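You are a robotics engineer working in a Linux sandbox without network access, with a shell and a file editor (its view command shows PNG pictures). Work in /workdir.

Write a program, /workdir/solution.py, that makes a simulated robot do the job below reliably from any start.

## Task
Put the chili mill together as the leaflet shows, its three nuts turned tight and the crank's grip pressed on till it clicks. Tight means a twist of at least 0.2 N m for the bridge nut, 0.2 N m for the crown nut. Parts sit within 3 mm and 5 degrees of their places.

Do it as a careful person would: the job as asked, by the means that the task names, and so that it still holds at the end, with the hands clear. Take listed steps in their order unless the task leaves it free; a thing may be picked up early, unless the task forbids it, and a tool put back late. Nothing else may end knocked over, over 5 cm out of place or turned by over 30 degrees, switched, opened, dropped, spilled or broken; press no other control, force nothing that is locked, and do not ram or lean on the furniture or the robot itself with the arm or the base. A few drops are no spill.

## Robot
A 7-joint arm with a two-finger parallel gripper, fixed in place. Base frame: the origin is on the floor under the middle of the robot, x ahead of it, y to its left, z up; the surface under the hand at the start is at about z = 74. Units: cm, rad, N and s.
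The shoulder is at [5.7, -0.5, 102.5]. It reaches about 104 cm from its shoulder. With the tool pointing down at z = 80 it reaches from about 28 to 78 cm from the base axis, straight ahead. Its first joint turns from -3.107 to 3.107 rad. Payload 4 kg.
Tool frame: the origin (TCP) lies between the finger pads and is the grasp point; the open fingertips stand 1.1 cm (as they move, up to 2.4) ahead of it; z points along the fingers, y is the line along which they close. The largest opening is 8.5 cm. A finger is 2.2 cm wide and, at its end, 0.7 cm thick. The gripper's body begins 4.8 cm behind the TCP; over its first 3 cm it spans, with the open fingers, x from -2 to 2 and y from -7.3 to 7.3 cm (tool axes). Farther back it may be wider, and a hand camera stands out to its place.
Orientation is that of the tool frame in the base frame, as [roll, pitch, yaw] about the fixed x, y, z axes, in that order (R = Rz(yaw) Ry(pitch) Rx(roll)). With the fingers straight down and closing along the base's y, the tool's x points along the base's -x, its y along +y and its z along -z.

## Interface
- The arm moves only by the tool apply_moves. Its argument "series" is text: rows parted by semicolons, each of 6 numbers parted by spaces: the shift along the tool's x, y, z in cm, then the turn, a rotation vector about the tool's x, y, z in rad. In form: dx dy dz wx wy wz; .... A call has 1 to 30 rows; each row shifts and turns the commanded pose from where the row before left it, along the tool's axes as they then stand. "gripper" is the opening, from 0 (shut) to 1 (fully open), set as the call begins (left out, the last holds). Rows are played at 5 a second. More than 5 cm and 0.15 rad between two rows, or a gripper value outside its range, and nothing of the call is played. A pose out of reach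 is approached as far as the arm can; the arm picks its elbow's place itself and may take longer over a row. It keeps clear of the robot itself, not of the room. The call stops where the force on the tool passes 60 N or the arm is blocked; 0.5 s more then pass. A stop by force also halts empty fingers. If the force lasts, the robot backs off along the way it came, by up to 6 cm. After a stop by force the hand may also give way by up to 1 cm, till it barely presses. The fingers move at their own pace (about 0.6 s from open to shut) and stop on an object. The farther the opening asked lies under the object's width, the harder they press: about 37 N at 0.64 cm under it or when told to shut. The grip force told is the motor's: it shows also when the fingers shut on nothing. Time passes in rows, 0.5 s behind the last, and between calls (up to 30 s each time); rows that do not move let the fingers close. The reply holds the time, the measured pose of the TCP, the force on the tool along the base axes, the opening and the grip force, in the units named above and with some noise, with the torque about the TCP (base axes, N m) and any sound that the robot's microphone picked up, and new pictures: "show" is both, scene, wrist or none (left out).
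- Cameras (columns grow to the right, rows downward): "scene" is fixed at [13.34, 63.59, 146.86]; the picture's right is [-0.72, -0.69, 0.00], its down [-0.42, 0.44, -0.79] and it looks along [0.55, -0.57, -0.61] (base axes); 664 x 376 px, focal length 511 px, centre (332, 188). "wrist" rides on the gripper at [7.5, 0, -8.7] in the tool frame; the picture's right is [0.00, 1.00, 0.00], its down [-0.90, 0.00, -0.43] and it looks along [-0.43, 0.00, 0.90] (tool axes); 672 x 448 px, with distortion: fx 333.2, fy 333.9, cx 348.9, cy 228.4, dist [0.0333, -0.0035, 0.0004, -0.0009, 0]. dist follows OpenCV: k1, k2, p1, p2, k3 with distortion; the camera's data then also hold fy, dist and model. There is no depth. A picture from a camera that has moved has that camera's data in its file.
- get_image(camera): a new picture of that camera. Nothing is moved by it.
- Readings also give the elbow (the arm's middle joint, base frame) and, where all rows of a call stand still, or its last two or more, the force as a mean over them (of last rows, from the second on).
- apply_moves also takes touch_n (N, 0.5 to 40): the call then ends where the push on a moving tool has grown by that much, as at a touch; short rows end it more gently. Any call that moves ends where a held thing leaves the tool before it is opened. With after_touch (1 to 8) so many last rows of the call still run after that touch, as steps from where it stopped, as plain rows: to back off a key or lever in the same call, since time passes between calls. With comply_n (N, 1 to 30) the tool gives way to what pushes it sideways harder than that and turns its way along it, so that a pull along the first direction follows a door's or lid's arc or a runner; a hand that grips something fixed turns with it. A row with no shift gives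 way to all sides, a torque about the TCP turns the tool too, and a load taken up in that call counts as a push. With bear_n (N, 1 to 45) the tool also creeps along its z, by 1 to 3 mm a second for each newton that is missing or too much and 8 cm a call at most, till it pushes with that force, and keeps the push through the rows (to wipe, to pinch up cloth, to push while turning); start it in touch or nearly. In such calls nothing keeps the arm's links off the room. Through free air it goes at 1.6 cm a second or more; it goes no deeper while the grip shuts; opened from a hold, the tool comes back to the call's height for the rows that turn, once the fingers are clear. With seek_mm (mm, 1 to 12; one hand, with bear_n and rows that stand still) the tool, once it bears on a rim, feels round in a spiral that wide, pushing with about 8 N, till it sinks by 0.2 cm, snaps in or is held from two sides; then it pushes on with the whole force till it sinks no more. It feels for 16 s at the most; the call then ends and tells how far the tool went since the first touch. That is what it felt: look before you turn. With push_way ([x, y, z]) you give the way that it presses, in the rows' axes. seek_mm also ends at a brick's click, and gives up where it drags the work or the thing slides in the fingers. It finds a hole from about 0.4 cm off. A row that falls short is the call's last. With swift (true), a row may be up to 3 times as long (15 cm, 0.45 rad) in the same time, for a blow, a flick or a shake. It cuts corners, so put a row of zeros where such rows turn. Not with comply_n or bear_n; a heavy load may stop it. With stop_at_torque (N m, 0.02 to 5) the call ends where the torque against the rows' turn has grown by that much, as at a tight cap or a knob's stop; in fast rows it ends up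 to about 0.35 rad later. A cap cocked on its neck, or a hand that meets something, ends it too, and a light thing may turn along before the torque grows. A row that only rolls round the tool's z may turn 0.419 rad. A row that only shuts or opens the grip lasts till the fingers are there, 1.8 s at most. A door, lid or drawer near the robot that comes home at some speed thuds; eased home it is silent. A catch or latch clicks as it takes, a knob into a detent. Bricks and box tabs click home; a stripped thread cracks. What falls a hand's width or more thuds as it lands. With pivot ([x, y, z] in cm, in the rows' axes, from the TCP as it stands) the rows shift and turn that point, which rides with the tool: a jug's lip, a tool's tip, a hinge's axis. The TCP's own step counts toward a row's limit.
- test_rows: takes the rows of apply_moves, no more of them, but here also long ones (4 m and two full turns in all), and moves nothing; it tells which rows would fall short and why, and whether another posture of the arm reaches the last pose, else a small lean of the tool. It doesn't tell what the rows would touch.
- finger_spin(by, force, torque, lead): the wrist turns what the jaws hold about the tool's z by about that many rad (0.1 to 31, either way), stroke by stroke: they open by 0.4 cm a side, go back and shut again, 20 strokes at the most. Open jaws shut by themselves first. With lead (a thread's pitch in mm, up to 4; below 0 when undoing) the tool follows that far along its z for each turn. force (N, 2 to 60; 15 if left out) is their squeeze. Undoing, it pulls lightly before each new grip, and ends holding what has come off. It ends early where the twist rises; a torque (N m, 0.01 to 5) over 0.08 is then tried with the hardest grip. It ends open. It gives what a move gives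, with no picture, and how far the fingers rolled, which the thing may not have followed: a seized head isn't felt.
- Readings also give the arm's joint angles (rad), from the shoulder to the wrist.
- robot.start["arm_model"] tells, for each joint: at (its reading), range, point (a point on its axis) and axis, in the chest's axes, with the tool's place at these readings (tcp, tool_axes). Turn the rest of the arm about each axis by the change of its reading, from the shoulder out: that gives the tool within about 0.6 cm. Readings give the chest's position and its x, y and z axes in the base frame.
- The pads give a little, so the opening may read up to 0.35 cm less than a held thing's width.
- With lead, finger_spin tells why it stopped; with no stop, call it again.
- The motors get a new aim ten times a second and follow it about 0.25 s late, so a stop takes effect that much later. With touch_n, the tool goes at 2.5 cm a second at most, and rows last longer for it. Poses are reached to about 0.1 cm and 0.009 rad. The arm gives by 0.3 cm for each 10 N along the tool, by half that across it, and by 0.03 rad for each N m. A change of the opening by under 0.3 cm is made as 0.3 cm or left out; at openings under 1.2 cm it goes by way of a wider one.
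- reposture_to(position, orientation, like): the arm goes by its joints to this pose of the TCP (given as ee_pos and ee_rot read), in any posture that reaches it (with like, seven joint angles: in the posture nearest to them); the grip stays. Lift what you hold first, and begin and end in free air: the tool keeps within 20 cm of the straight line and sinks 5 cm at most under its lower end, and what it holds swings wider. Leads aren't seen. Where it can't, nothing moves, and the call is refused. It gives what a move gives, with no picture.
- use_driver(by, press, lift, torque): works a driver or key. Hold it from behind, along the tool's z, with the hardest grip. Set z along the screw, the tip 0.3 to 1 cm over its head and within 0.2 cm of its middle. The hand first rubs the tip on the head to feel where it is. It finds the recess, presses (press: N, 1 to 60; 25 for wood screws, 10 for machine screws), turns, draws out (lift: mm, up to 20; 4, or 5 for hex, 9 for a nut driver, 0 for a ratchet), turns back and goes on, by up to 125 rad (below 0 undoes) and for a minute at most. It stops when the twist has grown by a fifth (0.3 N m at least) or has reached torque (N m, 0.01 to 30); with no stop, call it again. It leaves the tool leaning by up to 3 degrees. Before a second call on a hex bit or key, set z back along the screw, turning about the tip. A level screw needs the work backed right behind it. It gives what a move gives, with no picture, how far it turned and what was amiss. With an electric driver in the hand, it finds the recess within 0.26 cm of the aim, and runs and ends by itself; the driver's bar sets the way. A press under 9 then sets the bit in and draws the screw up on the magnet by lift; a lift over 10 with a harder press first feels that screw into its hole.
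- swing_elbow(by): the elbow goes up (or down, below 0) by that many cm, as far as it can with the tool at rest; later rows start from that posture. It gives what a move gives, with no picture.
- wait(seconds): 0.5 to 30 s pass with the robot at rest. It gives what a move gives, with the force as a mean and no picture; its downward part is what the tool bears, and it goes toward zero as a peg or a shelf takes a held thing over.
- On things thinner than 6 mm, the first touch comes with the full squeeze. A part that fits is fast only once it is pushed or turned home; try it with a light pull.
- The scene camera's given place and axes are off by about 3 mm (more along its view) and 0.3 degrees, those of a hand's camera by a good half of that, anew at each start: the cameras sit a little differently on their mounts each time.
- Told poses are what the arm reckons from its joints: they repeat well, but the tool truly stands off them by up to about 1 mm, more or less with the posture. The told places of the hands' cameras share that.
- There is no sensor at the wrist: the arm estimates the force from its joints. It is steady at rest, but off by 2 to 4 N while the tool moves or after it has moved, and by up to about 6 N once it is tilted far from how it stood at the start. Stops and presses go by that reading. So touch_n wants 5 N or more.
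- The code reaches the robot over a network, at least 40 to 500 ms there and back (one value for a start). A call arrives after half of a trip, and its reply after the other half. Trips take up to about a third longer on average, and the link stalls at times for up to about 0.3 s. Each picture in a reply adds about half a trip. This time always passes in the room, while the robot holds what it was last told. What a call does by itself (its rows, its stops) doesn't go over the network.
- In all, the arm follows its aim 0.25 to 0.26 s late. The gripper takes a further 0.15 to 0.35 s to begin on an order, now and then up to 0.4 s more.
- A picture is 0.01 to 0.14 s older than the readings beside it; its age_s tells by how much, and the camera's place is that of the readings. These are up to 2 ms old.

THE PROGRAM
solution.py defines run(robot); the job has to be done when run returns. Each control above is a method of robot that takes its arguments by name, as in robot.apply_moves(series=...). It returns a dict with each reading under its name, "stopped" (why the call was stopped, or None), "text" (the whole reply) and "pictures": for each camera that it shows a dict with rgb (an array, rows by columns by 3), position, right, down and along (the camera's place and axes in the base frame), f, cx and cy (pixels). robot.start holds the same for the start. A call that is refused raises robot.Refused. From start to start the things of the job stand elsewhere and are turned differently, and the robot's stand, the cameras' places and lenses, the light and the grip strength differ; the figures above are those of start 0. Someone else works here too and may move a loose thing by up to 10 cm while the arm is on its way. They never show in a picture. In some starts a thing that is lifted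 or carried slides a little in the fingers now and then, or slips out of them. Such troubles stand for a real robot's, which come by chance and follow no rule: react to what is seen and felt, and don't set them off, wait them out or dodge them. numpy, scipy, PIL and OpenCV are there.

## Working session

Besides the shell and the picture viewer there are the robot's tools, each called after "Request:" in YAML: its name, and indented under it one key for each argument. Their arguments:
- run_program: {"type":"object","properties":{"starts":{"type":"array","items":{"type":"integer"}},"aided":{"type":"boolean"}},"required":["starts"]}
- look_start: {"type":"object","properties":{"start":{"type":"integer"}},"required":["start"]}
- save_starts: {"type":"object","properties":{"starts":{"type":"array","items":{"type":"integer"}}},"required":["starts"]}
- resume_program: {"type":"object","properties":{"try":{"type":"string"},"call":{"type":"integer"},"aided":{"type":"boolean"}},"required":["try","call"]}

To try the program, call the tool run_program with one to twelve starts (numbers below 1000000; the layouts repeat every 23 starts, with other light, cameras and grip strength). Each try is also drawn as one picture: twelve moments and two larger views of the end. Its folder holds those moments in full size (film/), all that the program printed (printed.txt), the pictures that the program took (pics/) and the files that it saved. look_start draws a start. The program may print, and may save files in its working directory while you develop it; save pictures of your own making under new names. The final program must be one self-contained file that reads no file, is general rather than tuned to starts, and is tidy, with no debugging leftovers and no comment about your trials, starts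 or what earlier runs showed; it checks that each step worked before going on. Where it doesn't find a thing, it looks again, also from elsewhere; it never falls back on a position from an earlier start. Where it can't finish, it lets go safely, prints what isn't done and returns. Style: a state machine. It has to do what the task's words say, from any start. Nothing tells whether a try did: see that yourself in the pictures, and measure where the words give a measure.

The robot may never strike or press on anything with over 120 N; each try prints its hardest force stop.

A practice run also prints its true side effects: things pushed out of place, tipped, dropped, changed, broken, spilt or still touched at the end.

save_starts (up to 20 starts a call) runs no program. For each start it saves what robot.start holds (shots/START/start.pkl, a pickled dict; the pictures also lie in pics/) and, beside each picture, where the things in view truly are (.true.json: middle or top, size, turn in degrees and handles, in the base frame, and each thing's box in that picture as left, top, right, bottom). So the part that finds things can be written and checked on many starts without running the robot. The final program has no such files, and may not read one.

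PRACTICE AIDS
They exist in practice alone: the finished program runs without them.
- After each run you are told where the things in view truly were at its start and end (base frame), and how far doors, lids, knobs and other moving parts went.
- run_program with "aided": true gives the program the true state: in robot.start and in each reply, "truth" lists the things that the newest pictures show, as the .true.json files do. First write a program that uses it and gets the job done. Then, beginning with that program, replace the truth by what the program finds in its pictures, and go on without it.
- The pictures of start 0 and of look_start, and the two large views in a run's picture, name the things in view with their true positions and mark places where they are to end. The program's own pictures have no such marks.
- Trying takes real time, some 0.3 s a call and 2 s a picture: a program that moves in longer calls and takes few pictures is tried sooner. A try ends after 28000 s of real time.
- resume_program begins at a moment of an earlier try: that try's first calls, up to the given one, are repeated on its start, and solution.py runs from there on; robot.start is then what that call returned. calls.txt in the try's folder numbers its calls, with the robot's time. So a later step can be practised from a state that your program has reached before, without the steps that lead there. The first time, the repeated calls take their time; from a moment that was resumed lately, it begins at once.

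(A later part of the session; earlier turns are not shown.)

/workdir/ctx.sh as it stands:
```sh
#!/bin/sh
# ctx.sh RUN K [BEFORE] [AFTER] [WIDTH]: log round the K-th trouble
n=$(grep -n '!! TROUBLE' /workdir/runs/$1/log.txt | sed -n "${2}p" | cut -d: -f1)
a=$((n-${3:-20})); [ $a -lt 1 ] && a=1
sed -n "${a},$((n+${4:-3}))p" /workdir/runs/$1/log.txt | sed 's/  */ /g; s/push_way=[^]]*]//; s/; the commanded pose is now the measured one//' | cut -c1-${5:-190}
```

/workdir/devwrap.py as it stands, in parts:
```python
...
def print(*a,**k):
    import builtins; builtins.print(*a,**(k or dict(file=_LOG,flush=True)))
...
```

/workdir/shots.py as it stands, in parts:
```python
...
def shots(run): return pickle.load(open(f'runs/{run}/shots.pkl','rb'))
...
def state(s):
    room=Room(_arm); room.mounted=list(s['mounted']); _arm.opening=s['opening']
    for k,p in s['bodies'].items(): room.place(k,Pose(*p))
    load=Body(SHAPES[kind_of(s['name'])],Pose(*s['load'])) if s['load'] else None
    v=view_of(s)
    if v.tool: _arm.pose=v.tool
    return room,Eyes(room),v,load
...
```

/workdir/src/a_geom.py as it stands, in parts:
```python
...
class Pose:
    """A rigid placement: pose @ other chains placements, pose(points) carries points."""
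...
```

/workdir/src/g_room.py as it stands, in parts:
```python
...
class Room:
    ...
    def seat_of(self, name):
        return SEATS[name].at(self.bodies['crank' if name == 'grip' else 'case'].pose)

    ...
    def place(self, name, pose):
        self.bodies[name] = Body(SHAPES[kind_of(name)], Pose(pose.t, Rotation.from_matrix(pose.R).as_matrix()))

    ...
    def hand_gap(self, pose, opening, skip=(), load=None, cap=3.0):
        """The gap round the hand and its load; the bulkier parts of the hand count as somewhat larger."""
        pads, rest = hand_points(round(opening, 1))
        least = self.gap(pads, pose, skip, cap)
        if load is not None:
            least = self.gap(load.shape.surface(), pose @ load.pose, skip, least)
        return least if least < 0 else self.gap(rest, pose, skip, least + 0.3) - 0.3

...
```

View /workdir/v/s.png

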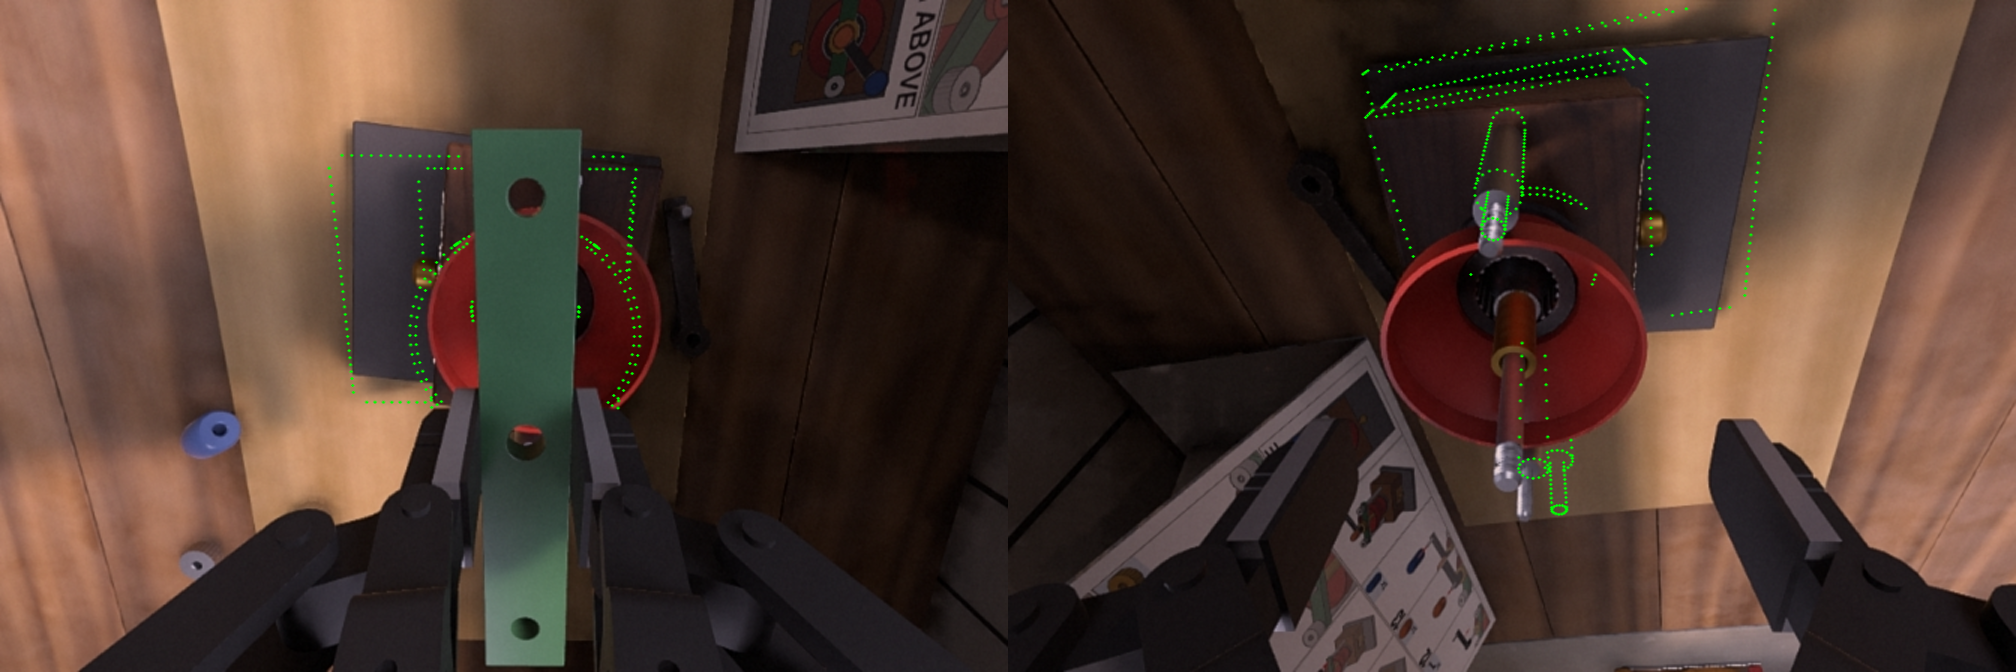

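```bash
cd /workdir; awk '/== plan_mounting hopper/{f=1} f{print} /== plan_mounting bridge/{exit}' runs/018_start132/log.txt | sed 's/  */ /g; s/push_way=[^]]*]//' | cut -c1-260;  ./ctx.sh 018_start132 1 0 22
```

```text
== plan_mounting hopper
 #142 picture 47 scene
 #143 t309 13 rows gripper=1.0 -> [68.18 20.3 87.59] F[0.3 1.5 0.3] w8.53 
 #144 picture 48 wrist
 estimate: hopper 1 views merit 1.24 at [68.54 20.42 78.22] axis [-0.01 -0.01 1. ] err [0.04 0.12 0.12] tilt 1/0 (0.1s)
 #145 t314 18 rows gripper=1.0 -> [69.04 17.18 87.06] F[-0.6 1.9 0.1] w8.53 
 #146 picture 49 wrist
 estimate: hopper 2 views merit 1.27 at [68.51 20.38 78.1 ] axis [-0. 0. 1.] err [0.01 0.08 0. ] tilt 0/0 (0.1s)
 transfer: hopper pitch 32 cost 0.5+0.3 open 2.5 (1.5s)
== take hopper
 #147 t321 20 rows gripper=0.29 -> [67.21 15.52 85. ] F[-0.2 2.1 1.8] w2.49 
 #148 picture 50 wrist
 confirm: [ 0.04 -0.01 -0. ] err [0.05 0.07 0. ] tilt 0/0 (0.1s)
 #149 t324 8 rows touch_n=10 -> [69.01 15.83 81.84] F[0.6 1.5 2.7] w2.49 
 #150 t325 2 rows -> [69.1 15.96 81.99] F[1.1 1.6 1.8] w2.49 
 #151 t326 2 rows -> [68.95 15.82 81.96] F[1.1 1.7 1.4] w2.49 
 #152 t328 3 rows gripper=0.0 -> [68.96 15.84 82. ] F[0.9 1.6 1.8] w0.52 
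 #153 picture 51 wrist
 in_hand: moved [-0.16 0.01 -0.23] turned -0.4 share 0.54 err [-0.05 0.07 0.14] tilt 0/1 (0.6s)
== lift hopper left -9.66
 #154 t331 4 rows -> [69. 15.9 85.05] F[ 2. 2.2 -1. ] w0.52 
== carry hopper left -6.64
 #155 t338 30 rows -> [ 61.14 -2.64 104.84] F[ 0.7 2.4 -1.1] w0.52 
 #156 t339 2 rows -> [ 60.72 -3.88 102.76] F[ 1. 2. -1.6] w0.52 
== align hopper left 13.56
 #157 picture 52 wrist
 in_hand: moved [-0.04 0.01 0.01] turned -0.2 share 0.62 err [-0.01 0.05 0.03] tilt 1/1 (0.1s)
 mill_again: share True case [64.66 -5.79 75.2 ] -89.78 (0.1s)
== insert hopper left 13.53
 #158 t341 4 rows -> [ 60.59 -3.99 100.74] F[ 1. 2.2 -0.5] w0.52 
 #159 t344 14 rows touch_n=6.0 -> [60.67 -3.95 99.41] F[ 0.8 2.7 -0.8] w0.52 
 #160 t350 25 rows touch_n=6.0 -> [60.65 -3.99 89.61] F[ 1.5 1.4 -0.9] w0.52 
 #161 t353 8 rows touch_n=6.0 -> [60.53 -3.96 89.18] F[0.4 1.6 1.4] w0.52 stopped in row 8: TOUCH
== release hopper left 0.02
 #162 t354 3 rows gripper=0.15 -> [60.53 -3.96 89.18] F[0.5 1.1 0.6] w1.28 
 #163 t356 5 rows -> [60.88 -2.87 92.98] F[0.2 2.2 0.1] w1.28 
== verify hopper
 #164 t359 8 rows gripper=1.0 -> [64.38 -7.46 95.14] F[-0.3 1.6 0.3] w8.53 
 #165 picture 53 wrist
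 mill_again: share False case [64.66 -5.79 75.2 ] -89.78 (0.1s)
 off_seat: hopper 0.81 err [-0.71 -0.51 0.9 ] tilt 1/0 (0.2s)
 #166 t365 25 rows gripper=1.0 -> [64.53 -6.05 96.13] F[ 1.7 2.1 -1.5] w8.53 
 #167 picture 54 wrist
 mill_again: share False case [64.66 -5.79 75.2 ] -89.78 (0.1s)
 off_seat: hopper -0.1 err [-0.74 -0.46 -0. ] tilt 0/0 (0.2s)
SAVED 167
== choose hopper
== plan_mounting bridge
!! TROUBLE the mill is not where it was
align: the mill is not where it was
== recover bridge left 7.46
 #185 t402 3 rows -> [64.67 -5.92 98.22] F[-0.4 1.9 -2. ] w2.20 
== set_aside bridge left 7.50
 #186 picture 61 scene
 #187 picture 62 wrist
== lift bridge left 7.48
 #188 t404 3 rows touch_n=9 -> [64.69 -5.9 99.19] F[ 0. 1.1 -1.2] w2.20 
== carry bridge left 8.47
 #189 t411 29 rows -> [ 71.62 -26.1 84.56] F[-0.4 1. -0.2] w2.20 
 #190 t414 2 rows touch_n=18 -> [ 71.74 -26.03 80.83] F[ 0.9 1.8 -1.8] w2.20 
== align bridge left 2.55
 #191 picture 63 wrist
 in_hand: moved [-0.02 -0. -0. ] turned 0.3 share 0.62 err [ 0.03 0.09 -0.04] tilt 0/1 (0.0s)
== insert bridge left 2.60
 #192 t416 4 rows -> [ 71.71 -26.03 78.75] F[ 1.2 2.3 -1. ] w2.20 
 #193 t417 2 rows -> [ 71.7 -26.13 78.89] F[ 0.2 1.4 -1.9] w2.20 
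 #194 t418 2 rows -> [ 71.68 -26.08 78.87] F[ 0.3 1.6 -2.3] w2.20 
 #195 t420 1 rows touch_n=6.0 -> [ 71.68 -26.07 78.82] F[ 0.3 1.9 -1.3] w2.20 
 #196 t422 9 rows touch_n=6.0 -> [ 71.74 -26.1 78.29] F[0.6 2.4 1.4] w2.20 stopped in row 9: TOUCH
== release bridge left 0.01
 #197 t424 3 rows gripper=0.35 -> [ 71.75 -26.1 78.29] F[0.8 2.1 1.1] w2.96 
```

```bash
cd /workdir; ./ctx.sh 018_start132 5 24 75 | grep -v "rows gripper=1.0" | grep -v "picture"; echo ======; ./ctx.sh 018_start117 3 22 12 | grep -v "rows gripper=1.0" | grep -v "picture"
```

```text
 estimate: crank 14 views none (0.6s)
 estimate: crank 14 views none (0.6s)
== locate_case bridge
 mill_again: share False case [64.66 -5.79 75.2 ] -89.78 (0.2s)
 estimate: case 1 views merit 0.59 at [63.01 -4.96 84.52] axis [ 0. -0. 1.] err [0.11 0.04 0.22] tilt 0/0 (0.3s)
 estimate: case 2 views merit 0.33 at [63. -4.97 84.52] axis [ 0. -0. 1.] err [0.1 0.03 0.22] tilt 0/0 (1.5s)
 estimate: case 3 views merit 0.35 at [62.97 -4.94 84.52] axis [ 0. -0. 1.] err [0.07 0.06 0.22] tilt 0/0 (1.5s)
 estimate: case 4 views merit 0.41 at [62.97 -4.95 84.52] axis [ 0. -0. 1.] err [0.07 0.05 0.22] tilt 0/0 (1.6s)
 estimate: case 5 views merit 0.27 at [62.94 -4.96 83.62] axis [0. 0. 1.] err [ 0.04 0.04 -0.68] tilt 0/0 (2.3s)
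!! TROUBLE the case could not be made out
locate_case: the case could not be made out
== recover bridge
 #325 t676 3 rows -> [54. -5.01 99.39] F[1.1 1.8 0.5] w8.47 
 #327 t679 5 rows -> [ 52.36 -4.99 103.06] F[-0.7 1.1 1.3] w8.47 
== survey bridge
 estimate: bridge 7 views merit 1.21 at [52.15 -7.92 76.77] axis [-0.18 0.02 0.98] err [ 0.05 0.08 -0.03] tilt 11/11 (0.5s)
 estimate: first nut 7 views merit 1.19 at [ 39.77 -27.98 74.75] axis [0. 0. 1.] err [0.07 0.02 0.05] tilt 0/0 (0.3s)
 estimate: second nut 7 views merit 1.12 at [ 49.18 -23.57 75.95] axis [0. 0. 1.] err [0.08 0.03 0.05] tilt 0/0 (0.4s)
 estimate: washer 7 views merit 1.44 at [ 55.79 -31.78 76.25] axis [0. 0. 1.] err [0.09 0.02 0.05] tilt 0/0 (0.3s)
 estimate: collar 7 views merit 1.29 at [ 54.02 -38.3 74.5 ] axis [-0. -0. 1.] err [0.02 0. 0. ] tilt 0/0 (0.3s)
 estimate: crank 7 views merit 0.38 at [74.9 -5.24 76.58] axis [-0.05 0.12 0.99] err [ 0.1 0.06 -0.02] tilt 7/7 (0.4s)
 estimate: crank 7 views merit 0.35 at [74.9 -5.24 76.58] axis [-0.05 0.12 0.99] err [ 0.1 0.06 -0.02] tilt 7/7 (0.4s)
 estimate: crank 7 views merit 0.35 at [74.9 -5.24 76.58] axis [-0.05 0.12 0.99] err [ 0.1 0.06 -0.02] tilt 7/7 (0.4s)
 estimate: crank 7 views merit 0.32 at [74.9 -5.24 76.58] axis [-0.05 0.12 0.99] err [ 0.1 0.06 -0.02] tilt 7/7 (0.4s)
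 estimate: crown 7 views merit 1.22 at [ 45.22 -37.57 75.1 ] axis [0. 0. 1.] err [ 0.02 -0.07 0. ] tilt 0/0 (0.3s)
 estimate: grip 7 views merit 1.58 at [ 42.87 -16.61 75.88] axis [-0.71 -0.47 -0.53] err [ 0.07 0.09 -0.02] tilt 122/120 (0.4s)
 estimate: crank 14 views merit 0.55 at [74.9 -5.24 76.49] axis [-0.03 0.14 0.99] err [ 0.1 0.06 -0.11] tilt 8/7 (0.7s)
 estimate: crank 14 views merit 0.53 at [74.9 -5.24 76.48] axis [-0.03 0.14 0.99] err [ 0.1 0.06 -0.12] tilt 8/7 (0.7s)
 estimate: crank 14 views merit 0.53 at [74.9 -5.24 76.48] axis [-0.04 0.14 0.99] err [ 0.1 0.06 -0.12] tilt 8/7 (0.7s)
== locate_case bridge
 mill_again: share True case [65.52 -5.16 74.3 ] -96.02 (0.2s)
 mill_again: share True case [65.54 -4.96 74.3 ] -95.68 (0.2s)
SAVED 358
== choose bridge
== plan_mounting bridge
 estimate: bridge 1 views merit 1.41 at [52.11 -7.92 76.78] axis [-0.31 -0.13 0.94] err [ 0.01 0.08 -0.02] tilt 20/11 (0.2s)
 estimate: bridge 2 views merit 1.41 at [52.07 -7.96 76.73] axis [-0.2 0.01 0.98] err [-0.03 0.04 -0.07] tilt 11/11 (0.1s)
 transfer: bridge pitch 0 cost 0.4+0.2 open 4.2 (0.1s)
== take bridge
 #364 t748 18 rows gripper=0.49 -> [50.97 -7.91 84.89] F[0.7 1.7 1.5] w4.21 
 #365 t750 2 rows touch_n=18 gripper=0.49 -> [51.07 -7.87 81.8 ] F[0.1 2. 1.4] w4.21 
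 confirm: [-0.01 0.05 0. ] err [-0.03 0.1 -0.07] tilt 11/11 (0.1s)
 #367 t753 7 rows touch_n=10 -> [51.76 -7.83 78.55] F[-2.3 2. 4.6] w4.21 
 #368 t754 2 rows -> [51.74 -7.85 78.57] F[-3.5 2.5 6.2] w4.21 
 #369 t755 2 rows -> [51.71 -7.87 78.54] F[-2.6 2.8 9.1] w4.23 
 #370 t758 3 rows gripper=0.16 -> [51.98 -7.68 78.77] F[-0.3 6. 13.1] w2.20 
======
 estimate: crown 7 views merit 1.12 at [ 45.8 -11.74 75.1 ] axis [0. 0. 1.] err [0.1 0.06 0. ] tilt 0/0 (0.3s)
 estimate: grip 7 views merit 1.28 at [ 51.69 -16.48 76.59] axis [0.96 0.29 0. ] err [-0.01 0.02 -0.01] tilt 90/90 (0.6s)
== locate_case second nut
 mill_again: share False case [ 69.78 -10.8 75.2 ] -89.93 (0.2s)
 estimate: case 1 views merit 0.19 at [ 67.71 -14.64 84.53] axis [-0. 0. 1.] err [ 0.21 -1.24 0.23] tilt 0/0 (1.0s)
 estimate: case 2 views merit 0.64 at [ 67.61 -13.41 84.08] axis [-0. 0. 1.] err [ 0.11 -0.01 -0.22] tilt 0/0 (0.5s)
 estimate: case 3 views merit 0.56 at [ 67.59 -13.41 84.04] axis [-0. 0. 1.] err [ 0.09 -0.01 -0.26] tilt 0/0 (0.7s)
 estimate: case 4 views merit 0.48 at [ 67.59 -13.46 83.65] axis [-0. 0. 1.] err [ 0.09 -0.06 -0.65] tilt 0/0 (0.8s)
 estimate: case 5 views merit 0.58 at [ 67.6 -13.4 84.15] axis [-0. -0. 1.] err [ 0.1 -0. -0.15] tilt 0/0 (0.8s)
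!! TROUBLE the case could not be made out
locate_case: the case could not be made out
== recover second nut
 #315 t1052 3 rows -> [ 63.05 -21.17 98.56] F[ 0.4 -0.7 -2.1] w8.51 
 #317 t1055 5 rows -> [ 62.26 -22.51 102.23] F[ 0.4 -1.3 -3.5] w8.51 
== survey second nut
```

```bash
cd /workdir; ./ctx.sh 018_start134 2 0 150 | grep -v "rows gripper=1.0" | grep -v "picture" | grep -v -E "estimate: (washer|collar|crank|crown|grip)" | cut -c1-200; tail -n 1 train3.log
```

```text
!! TROUBLE the arm did not get there: stopped in row 4: the held thing left the tool
carry: the arm did not get there: stopped in row 4: the held thing left the tool
== recover first nut left -6.07
 #249 t487 3 rows -> [48.19 -8.96 86.29] F[-0.2 -3. -1. ] w1.92 
 #250 t488 3 rows gripper=0.37 -> [48.19 -8.96 86.29] F[-0.1 -3. -1.2] w3.12 
 #251 t490 6 rows -> [48.14 -8.98 90.31] F[ 0.5 -0.6 -0.9] w3.12 
== survey first nut
 estimate: first nut 7 views merit 1.33 at [ 49.2 -13.5 75.55] axis [0. 0. 1.] err [-0.1 0. -0.35] tilt 0/180 (0.5s)
 estimate: second nut 7 views merit 0.97 at [46.33 6.16 75.95] axis [ 0. -0. 1.] err [-0.07 0.06 0.05] tilt 0/0 (0.5s)
== locate_case first nut
 mill_again: share True case [64.7 -0.75 75.19] -90.15 (0.2s)
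 mill_again: share True case [64.66 -0.89 75.19] -90.26 (0.2s)
SAVED 268
== choose first nut
== plan_mounting first nut
 #271 t517 2 rows touch_n=18 gripper=1.0 -> [ 49.54 -11.74 81.67] F[ 1. -0.4 0.7] w8.52 
 estimate: first nut 1 views merit 1.21 at [ 49.16 -13.17 75.33] axis [ 0.07 -0.4 0.91] err [-0.14 0.33 -0.57] tilt 24/180 (0.2s)
 #273 t522 22 rows touch_n=18 gripper=1.0 -> [ 48.76 -13.57 81.59] F[ 1.8 -0.4 -0.6] w8.52 
 estimate: first nut 2 views merit 0.81 at [ 49.2 -13.52 75.59] axis [0. 0. 1.] err [-0.1 -0.02 -0.31] tilt 0/180 (0.4s)
 #275 t526 15 rows touch_n=18 gripper=1.0 -> [ 49.8 -13.9 81.85] F[ 1. -1.4 -1.8] w8.52 
 estimate: first nut 3 views merit 0.78 at [ 49.19 -13.53 75.59] axis [ 0. -0. 1.] err [-0.11 -0.03 -0.31] tilt 0/180 (0.4s)
 #277 t531 16 rows touch_n=18 gripper=1.0 -> [ 48.89 -14.22 81.88] F[ 0.1 -0.6 -0.1] w8.52 
 estimate: first nut 4 views merit 0.69 at [ 49.19 -13.53 75.59] axis [ 0. -0. 1.] err [-0.11 -0.03 -0.31] tilt 0/180 (0.4s)
 #279 t538 30 rows touch_n=18 gripper=1.0 -> [ 49.01 -12.96 81.83] F[1.1 0. 1.9] w8.52 
 #280 t540 7 rows touch_n=18 gripper=1.0 -> [ 49.06 -12.69 81.84] F[ 1.1 -1.3 0.9] w8.52 
 estimate: first nut 5 views merit 0.34 at [ 49.1 -13.24 76.05] axis [ 0.34 -0.4 -0.85] err [-0.2 0.26 0.15] tilt 148/180 (0.4s)
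!! TROUBLE the first nut could not be made out
plan_mounting: the first nut could not be made out
== recover first nut
 #282 t542 3 rows -> [ 49.07 -12.71 81.85] F[ 1.1 -1.3 1.1] w8.52 
 #284 t544 5 rows -> [ 48.83 -11.16 85.59] F[ 1.8 -0.2 0.8] w8.52 
== survey first nut
 estimate: first nut 7 views merit 1.33 at [ 49.25 -13.54 75.95] axis [ 0. -0. 1.] err [-0.05 -0.04 0.05] tilt 0/180 (0.6s)
 estimate: second nut 7 views merit 0.99 at [46.31 6.15 75.95] axis [ 0. -0. 1.] err [-0.09 0.05 0.05] tilt 0/0 (0.5s)
== locate_case first nut
 mill_again: share True case [64.69 -0.76 75.19] -90.15 (0.2s)
 mill_again: share True case [64.65 -0.88 75.19] -90.36 (0.2s)
SAVED 301
== choose first nut
== plan_mounting first nut
 #304 t573 2 rows touch_n=18 gripper=1.0 -> [ 49.54 -11.75 82.04] F[ 1.8 -1.4 0.2] w8.52 
 estimate: first nut 1 views merit 1.19 at [ 49.25 -13.37 75.23] axis [-0.01 -0.07 1. ] err [-0.05 0.13 -0.67] tilt 4/180 (0.1s)
 #306 t578 22 rows touch_n=18 gripper=1.0 -> [ 48.77 -13.73 81.46] F[ 2.1 -0.8 -0.5] w8.52 
 estimate: first nut 2 views merit 0.91 at [ 49.22 -13.55 75.95] axis [ 0. -0. 1.] err [-0.08 -0.05 0.05] tilt 0/180 (0.4s)
 #308 t582 16 rows touch_n=18 gripper=1.0 -> [ 49.82 -14.05 82.26] F[ 1.6 -1.3 -0.2] w8.52 
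 estimate: first nut 3 views merit 0.91 at [ 49.21 -13.53 75.59] axis [ 0. -0. 1.] err [-0.09 -0.03 -0.31] tilt 0/180 (0.4s)
 transfer: first nut pitch 0 cost 0.4+0.0 open 4.7 (0.1s)
== take first nut
 #310 t586 6 rows touch_n=18 gripper=0.55 -> [ 49.23 -13.48 81.24] F[ 1.5 -1. 2.1] w4.65 
 confirm: [-0. 0.01 0. ] err [-0.1 -0.02 -0.31] tilt 0/180 (0.1s)
 #312 t588 7 rows touch_n=10 -> [ 49.18 -13.53 77.81] F[ 1. -1.1 1.7] w4.65 
 #313 t590 3 rows gripper=0.22 -> [ 49.18 -13.55 77.82] F[ 1. -0.7 1.4] w2.67 
 in_hand: moved [ 0.01 -0. -0. ] turned -0.0 share 0.46 err [-0.06 0.02 -0.4 ] tilt 0/180 (0.0s)
== lift first nut left -14.54
 #315 t591 4 rows -> [ 49.22 -13.51 80.86] F[ 1.4 -0.5 -2.3] w2.67 
== carry first nut left -11.51
 #316 t595 14 rows -> [64.66 4.84 96.46] F[-0.1 -0.3 -1. ] w2.67 
== align first nut left 4.09
 in_hand: moved [ 0. -0. -0.] turned -0.0 share 0.51 err [-0.08 0.03 -0.35] tilt 0/180 (0.0s)
 mill_again: share True case [64.67 -0.72 75.19] -90.23 (0.2s)
== insert first nut left 4.11
 #318 t597 4 rows -> [64.72 4.97 94.39] F[ 0.6 -1.7 0.7] w2.67 
 #319 t598 2 rows -> [64.72 4.97 94.47] F[ 1.1 -1.3 0.2] w2.67 
 #320 t602 15 rows touch_n=6.0 -> [64.69 4.96 93.18] F[ 0.8 -2.1 0.1] w2.67 
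 #321 t603 1 rows touch_n=6.0 -> [64.7 4.95 92.85] F[ 1. -1.2 1.1] w2.67 
 #322 t605 8 rows touch_n=6.0 -> [64.65 4.96 92.1 ] F[ 1.4 -0.8 1.4] w2.67 
 #323 t611 10 rows bear_n=8  seek_mm=4 -> [64.58 4.84 91.88] F[ 1. -1.1 1.1] w2.67 the tool went since the first touch: [-0.11, -0.09, -0.01] | stopped in row 10: it sank and bears again, or
== screw first nut left -0.49
 #324 t674 finger_spin by=20 force=15 torque=0.3 lead=1.25 -> [64.71 4.87 91.98] F[ 0.5 -1.7 0.3] w4.05 fingers rolled: 16.232 | strokes: 6
 #325 t747 finger_spin by=20 force=15 torque=0.3 lead=1.25 -> [64.65 4.93 92.18] F[-0.4 -1.8 1.7] w3.96 fingers rolled: 15.708 | strokes: 6
 #326 t818 finger_spin by=20 force=15 torque=0.3 lead=1.25 -> [64.51 4.96 92.54] F[0.6 0.2 0.1] w3.87 fingers rolled: 15.708 | strokes: 6
 #327 t891 finger_spin by=20 force=15 torque=0.3 lead=1.25 -> [64.58 4.91 92.96] F[0.3 0. 0. ] w2.28 fingers rolled: 12.392 | strokes: 5
 #328 t893 finger_spin by=20 force=15 torque=0.3 lead=1.25 -> [64.51 4.93 93.2 ] F[ 0.8 -0.8 1.3] w0.00 fingers rolled: 0.0 | strokes: 0 | stopped: the grip shut on nothing
!! TROUBLE the first nut does not get tight
screw: the first nut does not get tight
== recover first nut
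 #329 t894 3 rows -> [64.54 4.9 93.19] F[ 0.6 -0.4 2. ] w0.00 
 #330 t896 3 rows gripper=0.14 -> [64.53 4.9 93.22] F[ 0.3 -0.9 1.7] w1.20 
 #331 t898 5 rows -> [64.42 4.94 97.22] F[ 1.9 0.4 -0.9] w1.20 
== survey first nut
47500 5531 0.2253 [91, 93, 84, 82, 84, 65, 46, 76, 50, 53, 72, 62, 90, 87, 70, 69, 73, 61, 83, 87, 54]
```

```bash
cd /workdir; ./ctx.sh 018_start121 1 14 3;  ./ctx.sh 018_start121 2 12 3; echo; ./ctx.sh 018_start136 1 12 3; echo; ./ctx.sh 018_start125 1 26 3 | grep -v picture
```

```text
 in_hand: moved [ 0.05 -0.01 0. ] turned -0.1 share 0.45 err [ 0.09 -0.15 0.18] tilt 0/1 (0.0s)
 mill_again: share True case [64.76 -5.82 75.2 ] -90.04 (0.1s)
== insert cone left 14.18
 #114 t254 3 rows -> [64.68 -5.75 98.58] F[-1.2 1.8 -1. ] w1.80 
 #115 t255 2 rows -> [64.77 -5.79 98.43] F[-0.4 1.6 -2.5] w1.80 
 #116 t256 2 rows -> [64.77 -5.82 98.51] F[-0.6 3.1 -2.4] w1.80 
 #117 t259 15 rows touch_n=6.0 -> [64.72 -5.83 97.23] F[-0.5 1.9 -0.8] w1.80 
 #118 t264 22 rows touch_n=6.0 -> [64.77 -5.82 88.7 ] F[-2.7 2.4 0.6] w1.80 stopped in row 22: TOUCH
 #119 t282 10 rows bear_n=8  seek_mm=4 -> [64.62 -5.84 88.72] F[-3.3 1. 6.4] w1.80 the tool went since the first touch: [-0.14, -0.04, 0.0]
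 #120 t282 1 rows -> [64.64 -5.86 88.72] F[-5.5 -0.2 6.4] w1.80 
 #121 t284 1 rows touch_n=6.0 -> [64.67 -5.84 88.72] F[-0.4 2. -2.1] w1.80 stopped in row 1: TOUCH
 #122 t301 10 rows bear_n=8  seek_mm=4 -> [64.62 -5.81 88.72] F[ 5.8 -1.2 5.5] w1.80 the tool went since the first touch: [-0.06, 0.01, 0.0]
 #123 t301 1 rows -> [64.61 -5.81 88.71] F[2.5 0.2 6.8] w1.80 
 #124 t304 30 rows touch_n=12 -> [64.58 -5.74 91.14] F[ 2. 2.3 -2.5] w1.80 stopped in row 10: TOUCH
!! TROUBLE the arm did not get there: stopped in row 10: the force on the tool changed by as much as was asked; the commanded pose now lies on the row's line, as far along as the tool got
insert: the arm did not get there: stopped in row 10: the force on the tool changed by as much as was asked; the commanded pose now lies on the row's line, as far along as the tool got
== recover cone left 4.94
 #125 t305 3 rows -> [64.58 -5.74 91.14] F[ 5.2 2.1 -3.1] w1.80 
 #122 t301 10 rows bear_n=8  seek_mm=4 -> [64.62 -5.81 88.72] F[ 5.8 -1.2 5.5] w1.80 the tool went since the first touch: [-0.06, 0.01, 0.0]
 #123 t301 1 rows -> [64.61 -5.81 88.71] F[2.5 0.2 6.8] w1.80 
 #124 t304 30 rows touch_n=12 -> [64.58 -5.74 91.14] F[ 2. 2.3 -2.5] w1.80 stopped in row 10: TOUCH
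!! TROUBLE the arm did not get there: stopped in row 10: the force on the tool changed by as much as was asked; the commanded pose now lies on the row's line, as far along as the tool got
insert: the arm did not get there: stopped in row 10: the force on the tool changed by as much as was asked; the commanded pose now lies on the row's line, as far along as the tool got
== recover cone left 4.94
 #125 t305 3 rows -> [64.58 -5.74 91.14] F[ 5.2 2.1 -3.1] w1.80 
== set_aside cone left 4.94
 #126 picture 36 scene
 #127 picture 37 wrist
== lift cone left 4.92
 #128 t307 21 rows touch_n=9 -> [64.56 -5.77 91.68] F[ 4.9 0.2 -1.2] w1.80 stopped in row 4: TOUCH
!! TROUBLE the arm did not get there: stopped in row 4: the force on the tool changed by as much as was asked; the commanded pose now lies on the row's line, as far along as the tool got
lift: the arm did not get there: stopped in row 4: the force on the tool changed by as much as was asked; the commanded pose now lies on the row's line, as far along as the tool got
== recover cone left 5.48
 #129 t308 3 rows -> [64.55 -5.77 91.68] F[ 6.5 -0.6 -2.2] w1.80 

== release bridge left -0.06
 #187 t381 3 rows gripper=0.35 -> [69.7 -0.36 90.54] F[ 1.5 -0.8 -0.4] w2.95 
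 #188 t382 5 rows -> [69.68 -0.33 94.53] F[0.9 0.1 0. ] w2.95 
== verify bridge
 #189 t384 5 rows gripper=1.0 -> [ 69.74 -0.94 100.21] F[ 0.5 -0.5 0.6] w8.53 
 #190 picture 59 wrist
 mill_again: share True case [69.69 -0.71 75.19] -90.25 (0.1s)
 off_seat: bridge -0.13 err [ 0. 0. -0.03] tilt 0/0 (0.2s)
SAVED 190
== choose bridge
== plan_mounting first nut
 #191 picture 60 scene
!! TROUBLE there is no place to see the first nut from
plan_mounting: there is no place to see the first nut from
== recover first nut
 #192 t386 3 rows -> [ 69.74 -0.94 100.2 ] F[ 0.5 -0.4 0.6] w8.53 

 in_hand: moved [0.01 0. 0.01] turned 0.0 share 0.36 err [ 0. 0. -0.02] tilt 0/0 (0.1s)
== lift ring left -6.61
 #121 t250 4 rows -> [69.03 -4.66 81.16] F[-2.1 0.9 -1.7] w5.21 
== carry ring left -3.61
 #122 t256 26 rows -> [ 64.6 -25.1 99.11] F[ 0.2 3.1 -1. ] w5.21 
== align ring left 14.34
 in_hand: moved [-0.01 0. -0. ] turned 0.0 share 0.45 err [-0.05 -0.07 0.02] tilt 0/1 (0.0s)
 mill_again: share True case [ 64.66 -25.79 75.2 ] -90.12 (0.1s)
== insert ring left 14.33
 #124 t258 4 rows -> [ 64.69 -25.06 97.02] F[ 0.6 2.4 -0.2] w5.21 
 #125 t259 2 rows -> [ 64.65 -25.18 97.08] F[ 0.3 2.2 -1.7] w5.21 
 #126 t260 2 rows -> [ 64.62 -25.1 97.17] F[ 1.1 1.7 -2.3] w5.21 
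 #127 t264 16 rows touch_n=6.0 -> [ 64.67 -25.1 95.55] F[ 1.4 3.8 -1.2] w5.21 
 #128 t270 22 rows touch_n=6.0 -> [ 64.69 -25.17 87.12] F[-0.2 1.2 0.2] w5.21 
 #129 t272 8 rows touch_n=6.0 -> [ 64.66 -25.19 86.33] F[ 0.1 1.7 -0.3] w5.21 
== release ring left 1.56
 #130 t274 3 rows gripper=0.71 -> [ 64.65 -25.19 86.32] F[0. 3. 0.6] w6.05 
 #131 t275 5 rows -> [ 64.66 -24.34 90.35] F[-0.7 2.9 0.4] w6.05 
== verify ring
 #132 t278 9 rows gripper=1.0 -> [ 64.03 -24.78 90.34] F[1.1 2.3 0.3] w8.50 
 mill_again: share True case [ 64.7 -25.8 75.19] -89.94 (0.1s)
 off_seat: ring -0.12 err [-0. 0.02 -0.03] tilt 1/0 (0.2s)
SAVED 133
== choose ring
!! TROUBLE the sleeve is not in sight
_choose2: the sleeve is not in sight
== recover sleeve
 #134 t280 3 rows -> [ 64.04 -24.76 90.37] F[1.1 2.2 0.6] w8.50 
```

```bash
cd /workdir; grep -n "sleeve" runs/018_start125/log.txt | head -12 | cut -c1-200;  ./ctx.sh 018_start121 2 0 50 | grep -v "rows gripper=1.0" | grep -v picture; grep -n "in_hand\|confirm\|transfer" runs/018_start121/log.txt | sed -n 8,16p | cut -c1-200; ./ctx.sh 018_start136 1 0 0; grep "first nut" runs/018_start136/log.txt | head -8 | cut -c1-200
```

```text
24:  estimate: sleeve 7 views none (0.2s)
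50:  estimate: sleeve 15 views merit 0.24 at [40.95 -4.09 75.38] axis [-0.  0.  1.] err [-0.35  0.01  0.58] tilt 0/90 (0.5s)
244:!! TROUBLE the sleeve is not in sight
245:_choose2: the sleeve is not in sight
246:== recover sleeve
250:== survey sleeve
264:  estimate: sleeve 7 views none (0.4s)
265:  estimate: sleeve 7 views none (0.3s)
266:  estimate: sleeve 7 views merit 0.71 at [41.14 -4.11 75.  ] axis [-0.27 -0.07  0.96] err [-0.16 -0.01  0.2 ] tilt 16/90 (0.1s)
267:  estimate: sleeve 7 views none (0.4s)
277:== locate_case sleeve
285:== choose sleeve
!! TROUBLE the arm did not get there: stopped in row 4: the force on the tool changed by as much as was asked; the commanded pose now lies on the row's line, as far along as the tool got
lift: the arm did not get there: stopped in row 4: the force on the tool changed by as much as was asked; the commanded pose now lies on the row's line, as far along as the tool got
== recover cone left 5.48
 #129 t308 3 rows -> [64.55 -5.77 91.68] F[ 6.5 -0.6 -2.2] w1.80 
== set_aside cone left 5.48
== lift cone left 5.49
 #132 t313 20 rows touch_n=9 -> [64.32 -5.74 99.61] F[-0.9 2.8 -1.9] w1.80 
== carry cone left 13.41
 #133 t316 13 rows -> [47.31 21.24 87.26] F[-0.2 1.9 -2.3] w1.80 
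 #134 t319 3 rows touch_n=18 -> [47.39 21.07 82.19] F[-1.4 1.9 -2.1] w1.80 
== align cone left 2.60
 in_hand: moved [ 0.14 -0. 0.07] turned 1.4 share 0.40 err [ 0.03 -0.07 0.08] tilt 2/3 (0.4s)
== insert cone left 2.50
 #136 t321 3 rows -> [47.21 21.22 80.3 ] F[-1.4 1. -1.9] w1.80 
 #137 t322 2 rows -> [47.28 21.17 80.27] F[-1.7 1.4 -2.8] w1.80 
 #138 t323 1 rows touch_n=6.0 -> [47.25 21.16 80.18] F[-1.5 1.2 -3.3] w1.80 
 #139 t325 9 rows touch_n=6.0 -> [47.31 21.15 79.8 ] F[-2. 1.7 -0.9] w1.80 stopped in row 8: TOUCH
== release cone left 0.14
 #140 t327 3 rows gripper=0.32 -> [47.27 21.1 79.79] F[-1.4 2.3 -0.7] w2.76 
 #141 t328 6 rows -> [47.34 21.11 83.89] F[ 0.1 0.9 -0.3] w2.76 
SAVED 141
== choose cone
== plan_mounting cone
 estimate: ring 1 views merit 0.69 at [52.65 17.22 77.32] axis [0.56 0.24 0.79] err [-3.75 4.72 1.12] tilt 38/0 (0.0s)
 estimate: ring 1 views none (0.0s)
 estimate: ring 1 views none (0.0s)
 estimate: sleeve 1 views merit 0.91 at [ 53.99 -16.62 76.67] axis [0. 0. 1.] err [ -0.41 -35.02 -0.23] tilt 0/0 (0.0s)
 estimate: sleeve 1 views none (0.0s)
 estimate: sleeve 1 views merit 0.59 at [59.54 -6.37 78.47] axis [-0.39 0.47 0.79] err [ 5.14 -24.77 1.57] tilt 38/0 (0.0s)
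 estimate: sleeve 1 views merit 0.66 at [57.92 -4.35 80.46] axis [-0.39 0.47 0.79] err [ 3.52 -22.75 3.56] tilt 38/0 (0.0s)
 estimate: cone 1 views merit 1.27 at [47.37 21.12 76.8 ] axis [-0. -0. 1.] err [ 0.07 -0.08 0. ] tilt 0/0 (0.1s)
 estimate: cone 2 views merit 1.22 at [47.35 21.1 76.8 ] axis [-0. 0. 1.] err [ 0.05 -0.1 0. ] tilt 0/0 (0.1s)
 estimate: sleeve 1 views none (0.2s)
 transfer: cone pitch 24 cost 0.4+0.2 open 3.9 (2.6s)
== take cone
 #147 t342 16 rows touch_n=18 gripper=0.46 -> [45.52 20.2 82.72] F[-1.6 3.4 0.3] w3.92 
 estimate: sleeve 1 views merit 1.47 at [54.42 18.31 76.95] axis [-0. 0. 1.] err [ 0.02 -0.09 0.05] tilt 0/0 (0.1s)
 confirm: GONE (0.2s)
SAVED 148
== choose cone
== plan_mounting cone
106:  transfer: till pitch 16 cost 0.4+2.1 open 7.4 (1.5s)
111:  confirm: [-0.01 -0.04  0.  ] err [ 0.02 -0.08  0.06] tilt 11/10 (0.1s)
116:  in_hand: moved [ 0.03 -0.01 -0.11] turned 4.6 share 0.45 err [ 0.02 -0.11  0.07] tilt 10/10 (0.1s)
123:  in_hand: moved [ 0.02  0.   -0.02] turned 0.9 share 0.52 err [ 0.03 -0.04  0.07] tilt 1/1 (0.1s)
162:  transfer: cone pitch 0 cost 0.0+0.0 open 3.9 (3.3s)
167:  confirm: [-0.03  0.02  0.  ] err [ 0.05 -0.06  0.12] tilt 1/0 (0.1s)
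173:  in_hand: moved [-0.03  0.   -0.  ] turned -0.0 share 0.42 err [ 0.03 -0.1   0.1 ] tilt 0/0 (0.1s)
180:  in_hand: moved [ 0.01 -0.    0.  ] turned -0.1 share 0.51 err [ 0.07 -0.13  0.14] tilt 0/0 (0.0s)
197:  in_hand: moved [ 0.05 -0.01  0.  ] turned -0.1 share 0.45 err [ 0.09 -0.15  0.18] tilt 0/1 (0.0s)
!! TROUBLE there is no place to see the first nut from
  estimate: first nut 7 views merit 1.03 at [ 46.56 -31.02  74.75] axis [-0.  0.  1.] err [-0.04  0.08  0.05] tilt 0/0 (0.4s)
  estimate: first nut 1 views merit 0.77 at [91.48 43.96 75.69] axis [0. 0. 1.] err [36.08 75.96  0.69] tilt 0/26 (0.0s)
== plan_mounting first nut
!! TROUBLE there is no place to see the first nut from
plan_mounting: there is no place to see the first nut from
== recover first nut
== survey first nut
  estimate: first nut 7 views merit 1.11 at [ 46.56 -31.01  74.75] axis [0. 0. 1.] err [-0.04  0.09  0.05] tilt 0/0 (0.3s)
```

```bash
cd /workdir; cat src/c_hand.py; grep -h "transfer: \(cone\|sleeve\|ring\)" runs/018*/log.txt | cut -d' ' -f4-6 | sort | uniq -c; grep -n "def surface" -A16 src/a_geom.py | head -70; grep -n "def least_distance" -A14 src/a_geom.py
```

```text
# ---------------------------------------------------------------- the hand, in the tool frame

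FULL_OPENING = 8.5
CAMERA_MOUNT = Pose((7.5, 0, -8.765), np.c_[(0, 1, 0), (-0.9023, 0, -0.4311), (-0.4311, 0, 0.9023)])
HAND_BODY = Shape([Box((-2, 2), (-3.8, 3.8), (-9, -6.3)), rod(3.9, -20, -8.3), rod(4.8, -34, -20),
                   Box((6.0, 10.2), (-1.5, 1.5), (-12.2, -7.9)), Box((3, 8.2), (-4.9, 4.9), (-19.5, -12.6)),
                   Box((-5.6, -3.5), (-2.5, 2.5), (-12.5, -7.6))])
PAD_LINES = (((1.1, 4.919, -2.4), (1.1, 4.919, 0.2), 14), ((1.1, 4.398, -2.4), (1.1, 4.398, 0.2), 14),
             ((-1.1, 4.262, -2.4), (-1.1, 4.262, 0.2), 14), ((-0.4, 4.29, 1.1), (0.4, 4.29, 1.1), 5),
             ((1.1, 4.55, -2.709), (1.1, 4.9, -2.709), 4), ((0.9, 4.35, 0.976), (0.9, 4.8, 0.976), 4),
             ((-1.1, 4.33, -2.692), (-1.1, 4.45, -2.692), 2))


def tip_reach(opening):
    """How far the fingertips stand ahead of the tool point; they swing forward as they close."""
    return 5.7 * np.sqrt(1 - (opening / 11.4 - 0.093) ** 2) - 3.27


def link(a, b, half_width, half_thickness):
    (ya, za), (yb, zb) = a, b
    at = Pose((0, ya, za), turn([np.arctan2(ya - yb, zb - za), 0, 0]))
    return Box((-half_width, half_width), (-half_thickness, half_thickness),
               (-half_thickness, np.hypot(yb - ya, zb - za) + half_thickness), at=at)


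@functools.lru_cache(None)
def _fingers(opening):
    h, tip = opening / 2, tip_reach(opening)
    drive = 0.8 * (1 - opening / FULL_OPENING) - 0.12
    knuckle = np.array([3.06 + 3.17 * np.cos(drive), -8.35 + 3.17 * np.sin(drive)])
    pads, links = [], []
    for side in (-1, 1):
        flip = np.array([side, 1])
        pads += [Box((-1.1, 1.1), (side * h, side * (h + 0.72)), (tip - 3.75, tip)),
                 Box((-0.8, 0.8), (side * (h + 0.72), side * (h + 1.4)), (tip - 4.0, tip - 0.75))]
        links += [Box((-1.35, 1.35), (side * (h + 0.3), side * (h + 2.6)), (tip - 5.6, tip - 4.1)),
                  link(flip * (1.32, -7.75), flip * (h + 0.83, tip - 4.55), 1.95, 0.62),
                  link(flip * knuckle, flip * (h + 2.57, tip - 5.1), 1.4, 0.55),
                  link(flip * (3.06, -8.35), flip * knuckle, 1.0, 0.6)]
    return Shape(pads), Shape(links)


def fingers(opening):
    """The pads and the links that carry them."""
    return _fingers(round(float(np.clip(opening, 0, FULL_OPENING)), 1))


@functools.lru_cache(None)
def hand_points(opening):
    """Surface points of the pads and of the rest of the hand."""
    pads, links = fingers(opening)
    return pads.surface(0.4), np.r_[links.surface(0.9), HAND_BODY.surface(1.3)]
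      1 cone pitch 0
     14 cone pitch 24
      1 cone pitch 32
      2 ring pitch -24
     10 ring pitch 24
     11 sleeve pitch 0
      1 sleeve pitch 56
      1 sleeve pitch 8
133:    def surface(self, step):
134-        axes = [np.linspace(a, b, int(np.ceil((b - a) / step)) + 1) for a, b in zip(self.low, self.high)]
135-        grid = self.at(np.stack(np.meshgrid(*axes), -1).reshape(-1, 3))
136-        return grid[self.distance(grid) > -1e-6]
137-
138-
139-class Turned:
140-    """A solid of revolution; its outline (radius, height) runs counter-clockwise."""
141-    CELL = 0.02
142-
143-    def __init__(self, outline, at=None, label=None):
144-        self.outline = np.array(outline, float)
145-        self.at, self.label = at or Pose(), label
146-        self.ends = np.roll(self.outline, -1, 0)
147-        along = unit(self.ends - self.outline)
148-        self.normals = np.c_[along[:, 1], -along[:, 0]]
149-        self.corners = self.at(np.concatenate([circle(32) * r + UP * z for r, z in self.outline if r > 0]))
--
206:    def surface(self, step):
207-        rings = []
208-        for a, b in zip(self.outline, self.ends):
209-            if a[0] > 0 or b[0] > 0:
210-                for r, z in np.linspace(a, b, int(np.ceil(norm(b - a) / step)), endpoint=False):
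211-                    rings.append(circle(max(1, int(np.ceil(2 * np.pi * r / step)))) * r + UP * z)
212-        return self.at(np.concatenate(rings))
213-
214-
215-def rod(radius, low, high, x=0.0, y=0.0, label=None):
216-    return Turned([(0, low), (radius, low), (radius, high), (0, high)], Pose((x, y, 0)), label)
217-
218-
219-def tube(inner, outer, low, high, label=None):
220-    return Turned([(inner, low), (outer, low), (outer, high), (inner, high)], label=label)
221-
222-
--
269:    def surface(self, step=0.4):
270-        if step not in self._surfaces:
271-            points = np.concatenate([s.surface(step) for s in self.solids])
272-            self._surfaces[step] = points[self.distance(points) > -0.05]
273-        return self._surfaces[step]
274-
275-    def all_edges(self, eye):
276-        found = []
277-        for solid, seams in zip(self.solids, self.seams):
278-            points, tangents, shown = solid.edges(eye)
279-            shown[:len(seams)] &= ~seams
280-            found.append((points, tangents, shown))
281-        ring = circle(20)
282-        for x, y, z, radius, up in self.bores:
283-            found.append((ring * radius + (x, y, z), np.cross(UP, ring), np.full(20, (eye[2] - z) * up > 0)))
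284-        return map(np.concatenate, zip(*found))
285-
260:    def least_distance(self, points, cap):
261-        """The least distance from the points to the shape, or cap if that is less."""
262-        low, cell, field = self.rough_field
263-        index = ((points - low) / cell + 0.5).astype(int).T
264-        inside = np.flatnonzero(((index > 0) & (index < np.array(field.shape)[:, None])).all(0))
265-        rough = field[tuple(index[:, inside])]
266-        near = inside[rough < min(cap, rough.min(initial=cap) + cell) + cell]
267-        return min(cap, self.distance(points[near]).min()) if len(near) else cap
268-
269-    def surface(self, step=0.4):
270-        if step not in self._surfaces:
271-            points = np.concatenate([s.surface(step) for s in self.solids])
272-            self._surfaces[step] = points[self.distance(points) > -0.05]
273-        return self._surfaces[step]
274-
```

```bash
cd /workdir; export OPENBLAS_NUM_THREADS=1; cat > t1.py <<'E'
from shots import *
S=shots('018_start132'); room,eyes,v,load=state(S[52]); room.place('hopper',room.seat_of('hopper').poses[0])
for t in ([60.53,-3.96,89.18],[60.88,-2.87,92.98]):
    print([round(room.hand_gap(Pose(t,v.tool.R),o),2) for o in (1.3,2.5,4,5.5,7,8.5)])
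E
python t1.py; grep -n "fit_outline\|place_mill\|\.drive(\|\.unwind(\|\.spots(" src/*.py | cut -c1-170; grep -h "off_seat" runs/018*/log.txt | awk '{a[$2]=a[$2]" "($2=="first"||$2=="second"?$4:$3)} END{for(k in a)print k,a[k]}'; tail -n 1 train3.log
```

```text
[0.06, -0.02, -0.18, -0.15, -0.3, -0.32]
[1.85, 1.53, 0.8, 0.2, -0.06, -0.1]
src/e_fit.py:111:def fit_outline(shape, rotations, planes, guess, spread=30.0, axes=None):
src/g_room.py:37:    def place_mill(self, pose):
src/g_room.py:157:            self.unwind()
src/g_room.py:162:                return self.drive(path, opening, load)
src/g_room.py:167:                return self.drive(out[1:steps + 1] + path + back[steps - 1::-1], opening, load)
src/g_room.py:178:                return self.drive(path, opening, load)
src/h_sight.py:72:            origins, costs = fit_outline(shape, rotations, np.r_[planes, [[0, 0, -1, -floor, play, 0]]], spot)
src/h_sight.py:133:        for spot in self.spots(kind, views, twins):
src/j_eyes.py:69:        self.room.unwind()
src/j_eyes.py:88:                    self.room.drive(path, FULL_OPENING)
src/j_eyes.py:180:            self.room.place_mill(pose)
src/j_eyes.py:199:            self.room.place_mill(pose)
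crown  0.14 0.21 0.27 0.25 0.07 0.15 0.15 0.06 0.07 0.15
first  0.02 0.01 0.05 0.04 -0.05 0.12 0.84 0.56 0.78 0.82 0.75 0.87 0.88 0.95 0.13 -0.05 -0.32 -0.41 -0.04 -0.03 0.09
washer  0.11 0.1 0.05 -0.01 -0.03 0.06 0.06 -0.03 0.11 0.01 0.02
hopper  0.03 0.07 -0.06 -0.02 0.05 -0.26 0.81 -0.1 -0.04 0.01 -0.26 -0.03 0.02
till  -0.1 -0.1 -0.04 -0.08 -0.05 0.34 0.13 -0.09 -0.09 -0.07 0.05 -0.04 -0.09
ring  -0.22 -0.03 -0.06 0.29 -0.14 -0.09 -0.12 -0.1 -0.16 -0.17 0.19 -0.24 -0.18
second  0.01 0.07 0.43 0.25 0.45 0.26 0.08 0.07 0.12 0.1 0.03 0.03 -0.02 0.06
crank  0.05 0.19 None 0.04 -0.1 -0.01 -0.11 -0.15 -0.03 0.13 -0.09
bridge  0.04 0.03 0.01 0.13 0.09 0.07 0.82 0.74 1.04 0.81 0.2 -0.07 0.04 -0.07 -0.13 -0.01
cone  0.0 0.07 -0.08 -0.01 -0.01 -0.04 0.03 0.05 0.05 -0.0 -0.08 0.08
grip  -0.05 0.15 0.05 0.1 0.01 -0.08 -0.12 -0.12 0.05 -0.13
collar  0.13 0.05 0.67 0.15 0.11 -0.04 0.11 0.22 -0.04 0.08 -0.12 -0.03
sleeve  0.05 -0.03 0.18 -0.07 -0.12 -0.06 -0.06 -0.09 0.05 -0.01 -0.15 -0.04
49000 5660 0.2181 [92, 94, 81, 82, 86, 67, 48, 84, 60, 63, 76, 72, 90, 87, 72, 72, 79, 64, 85, 90, 56]
```

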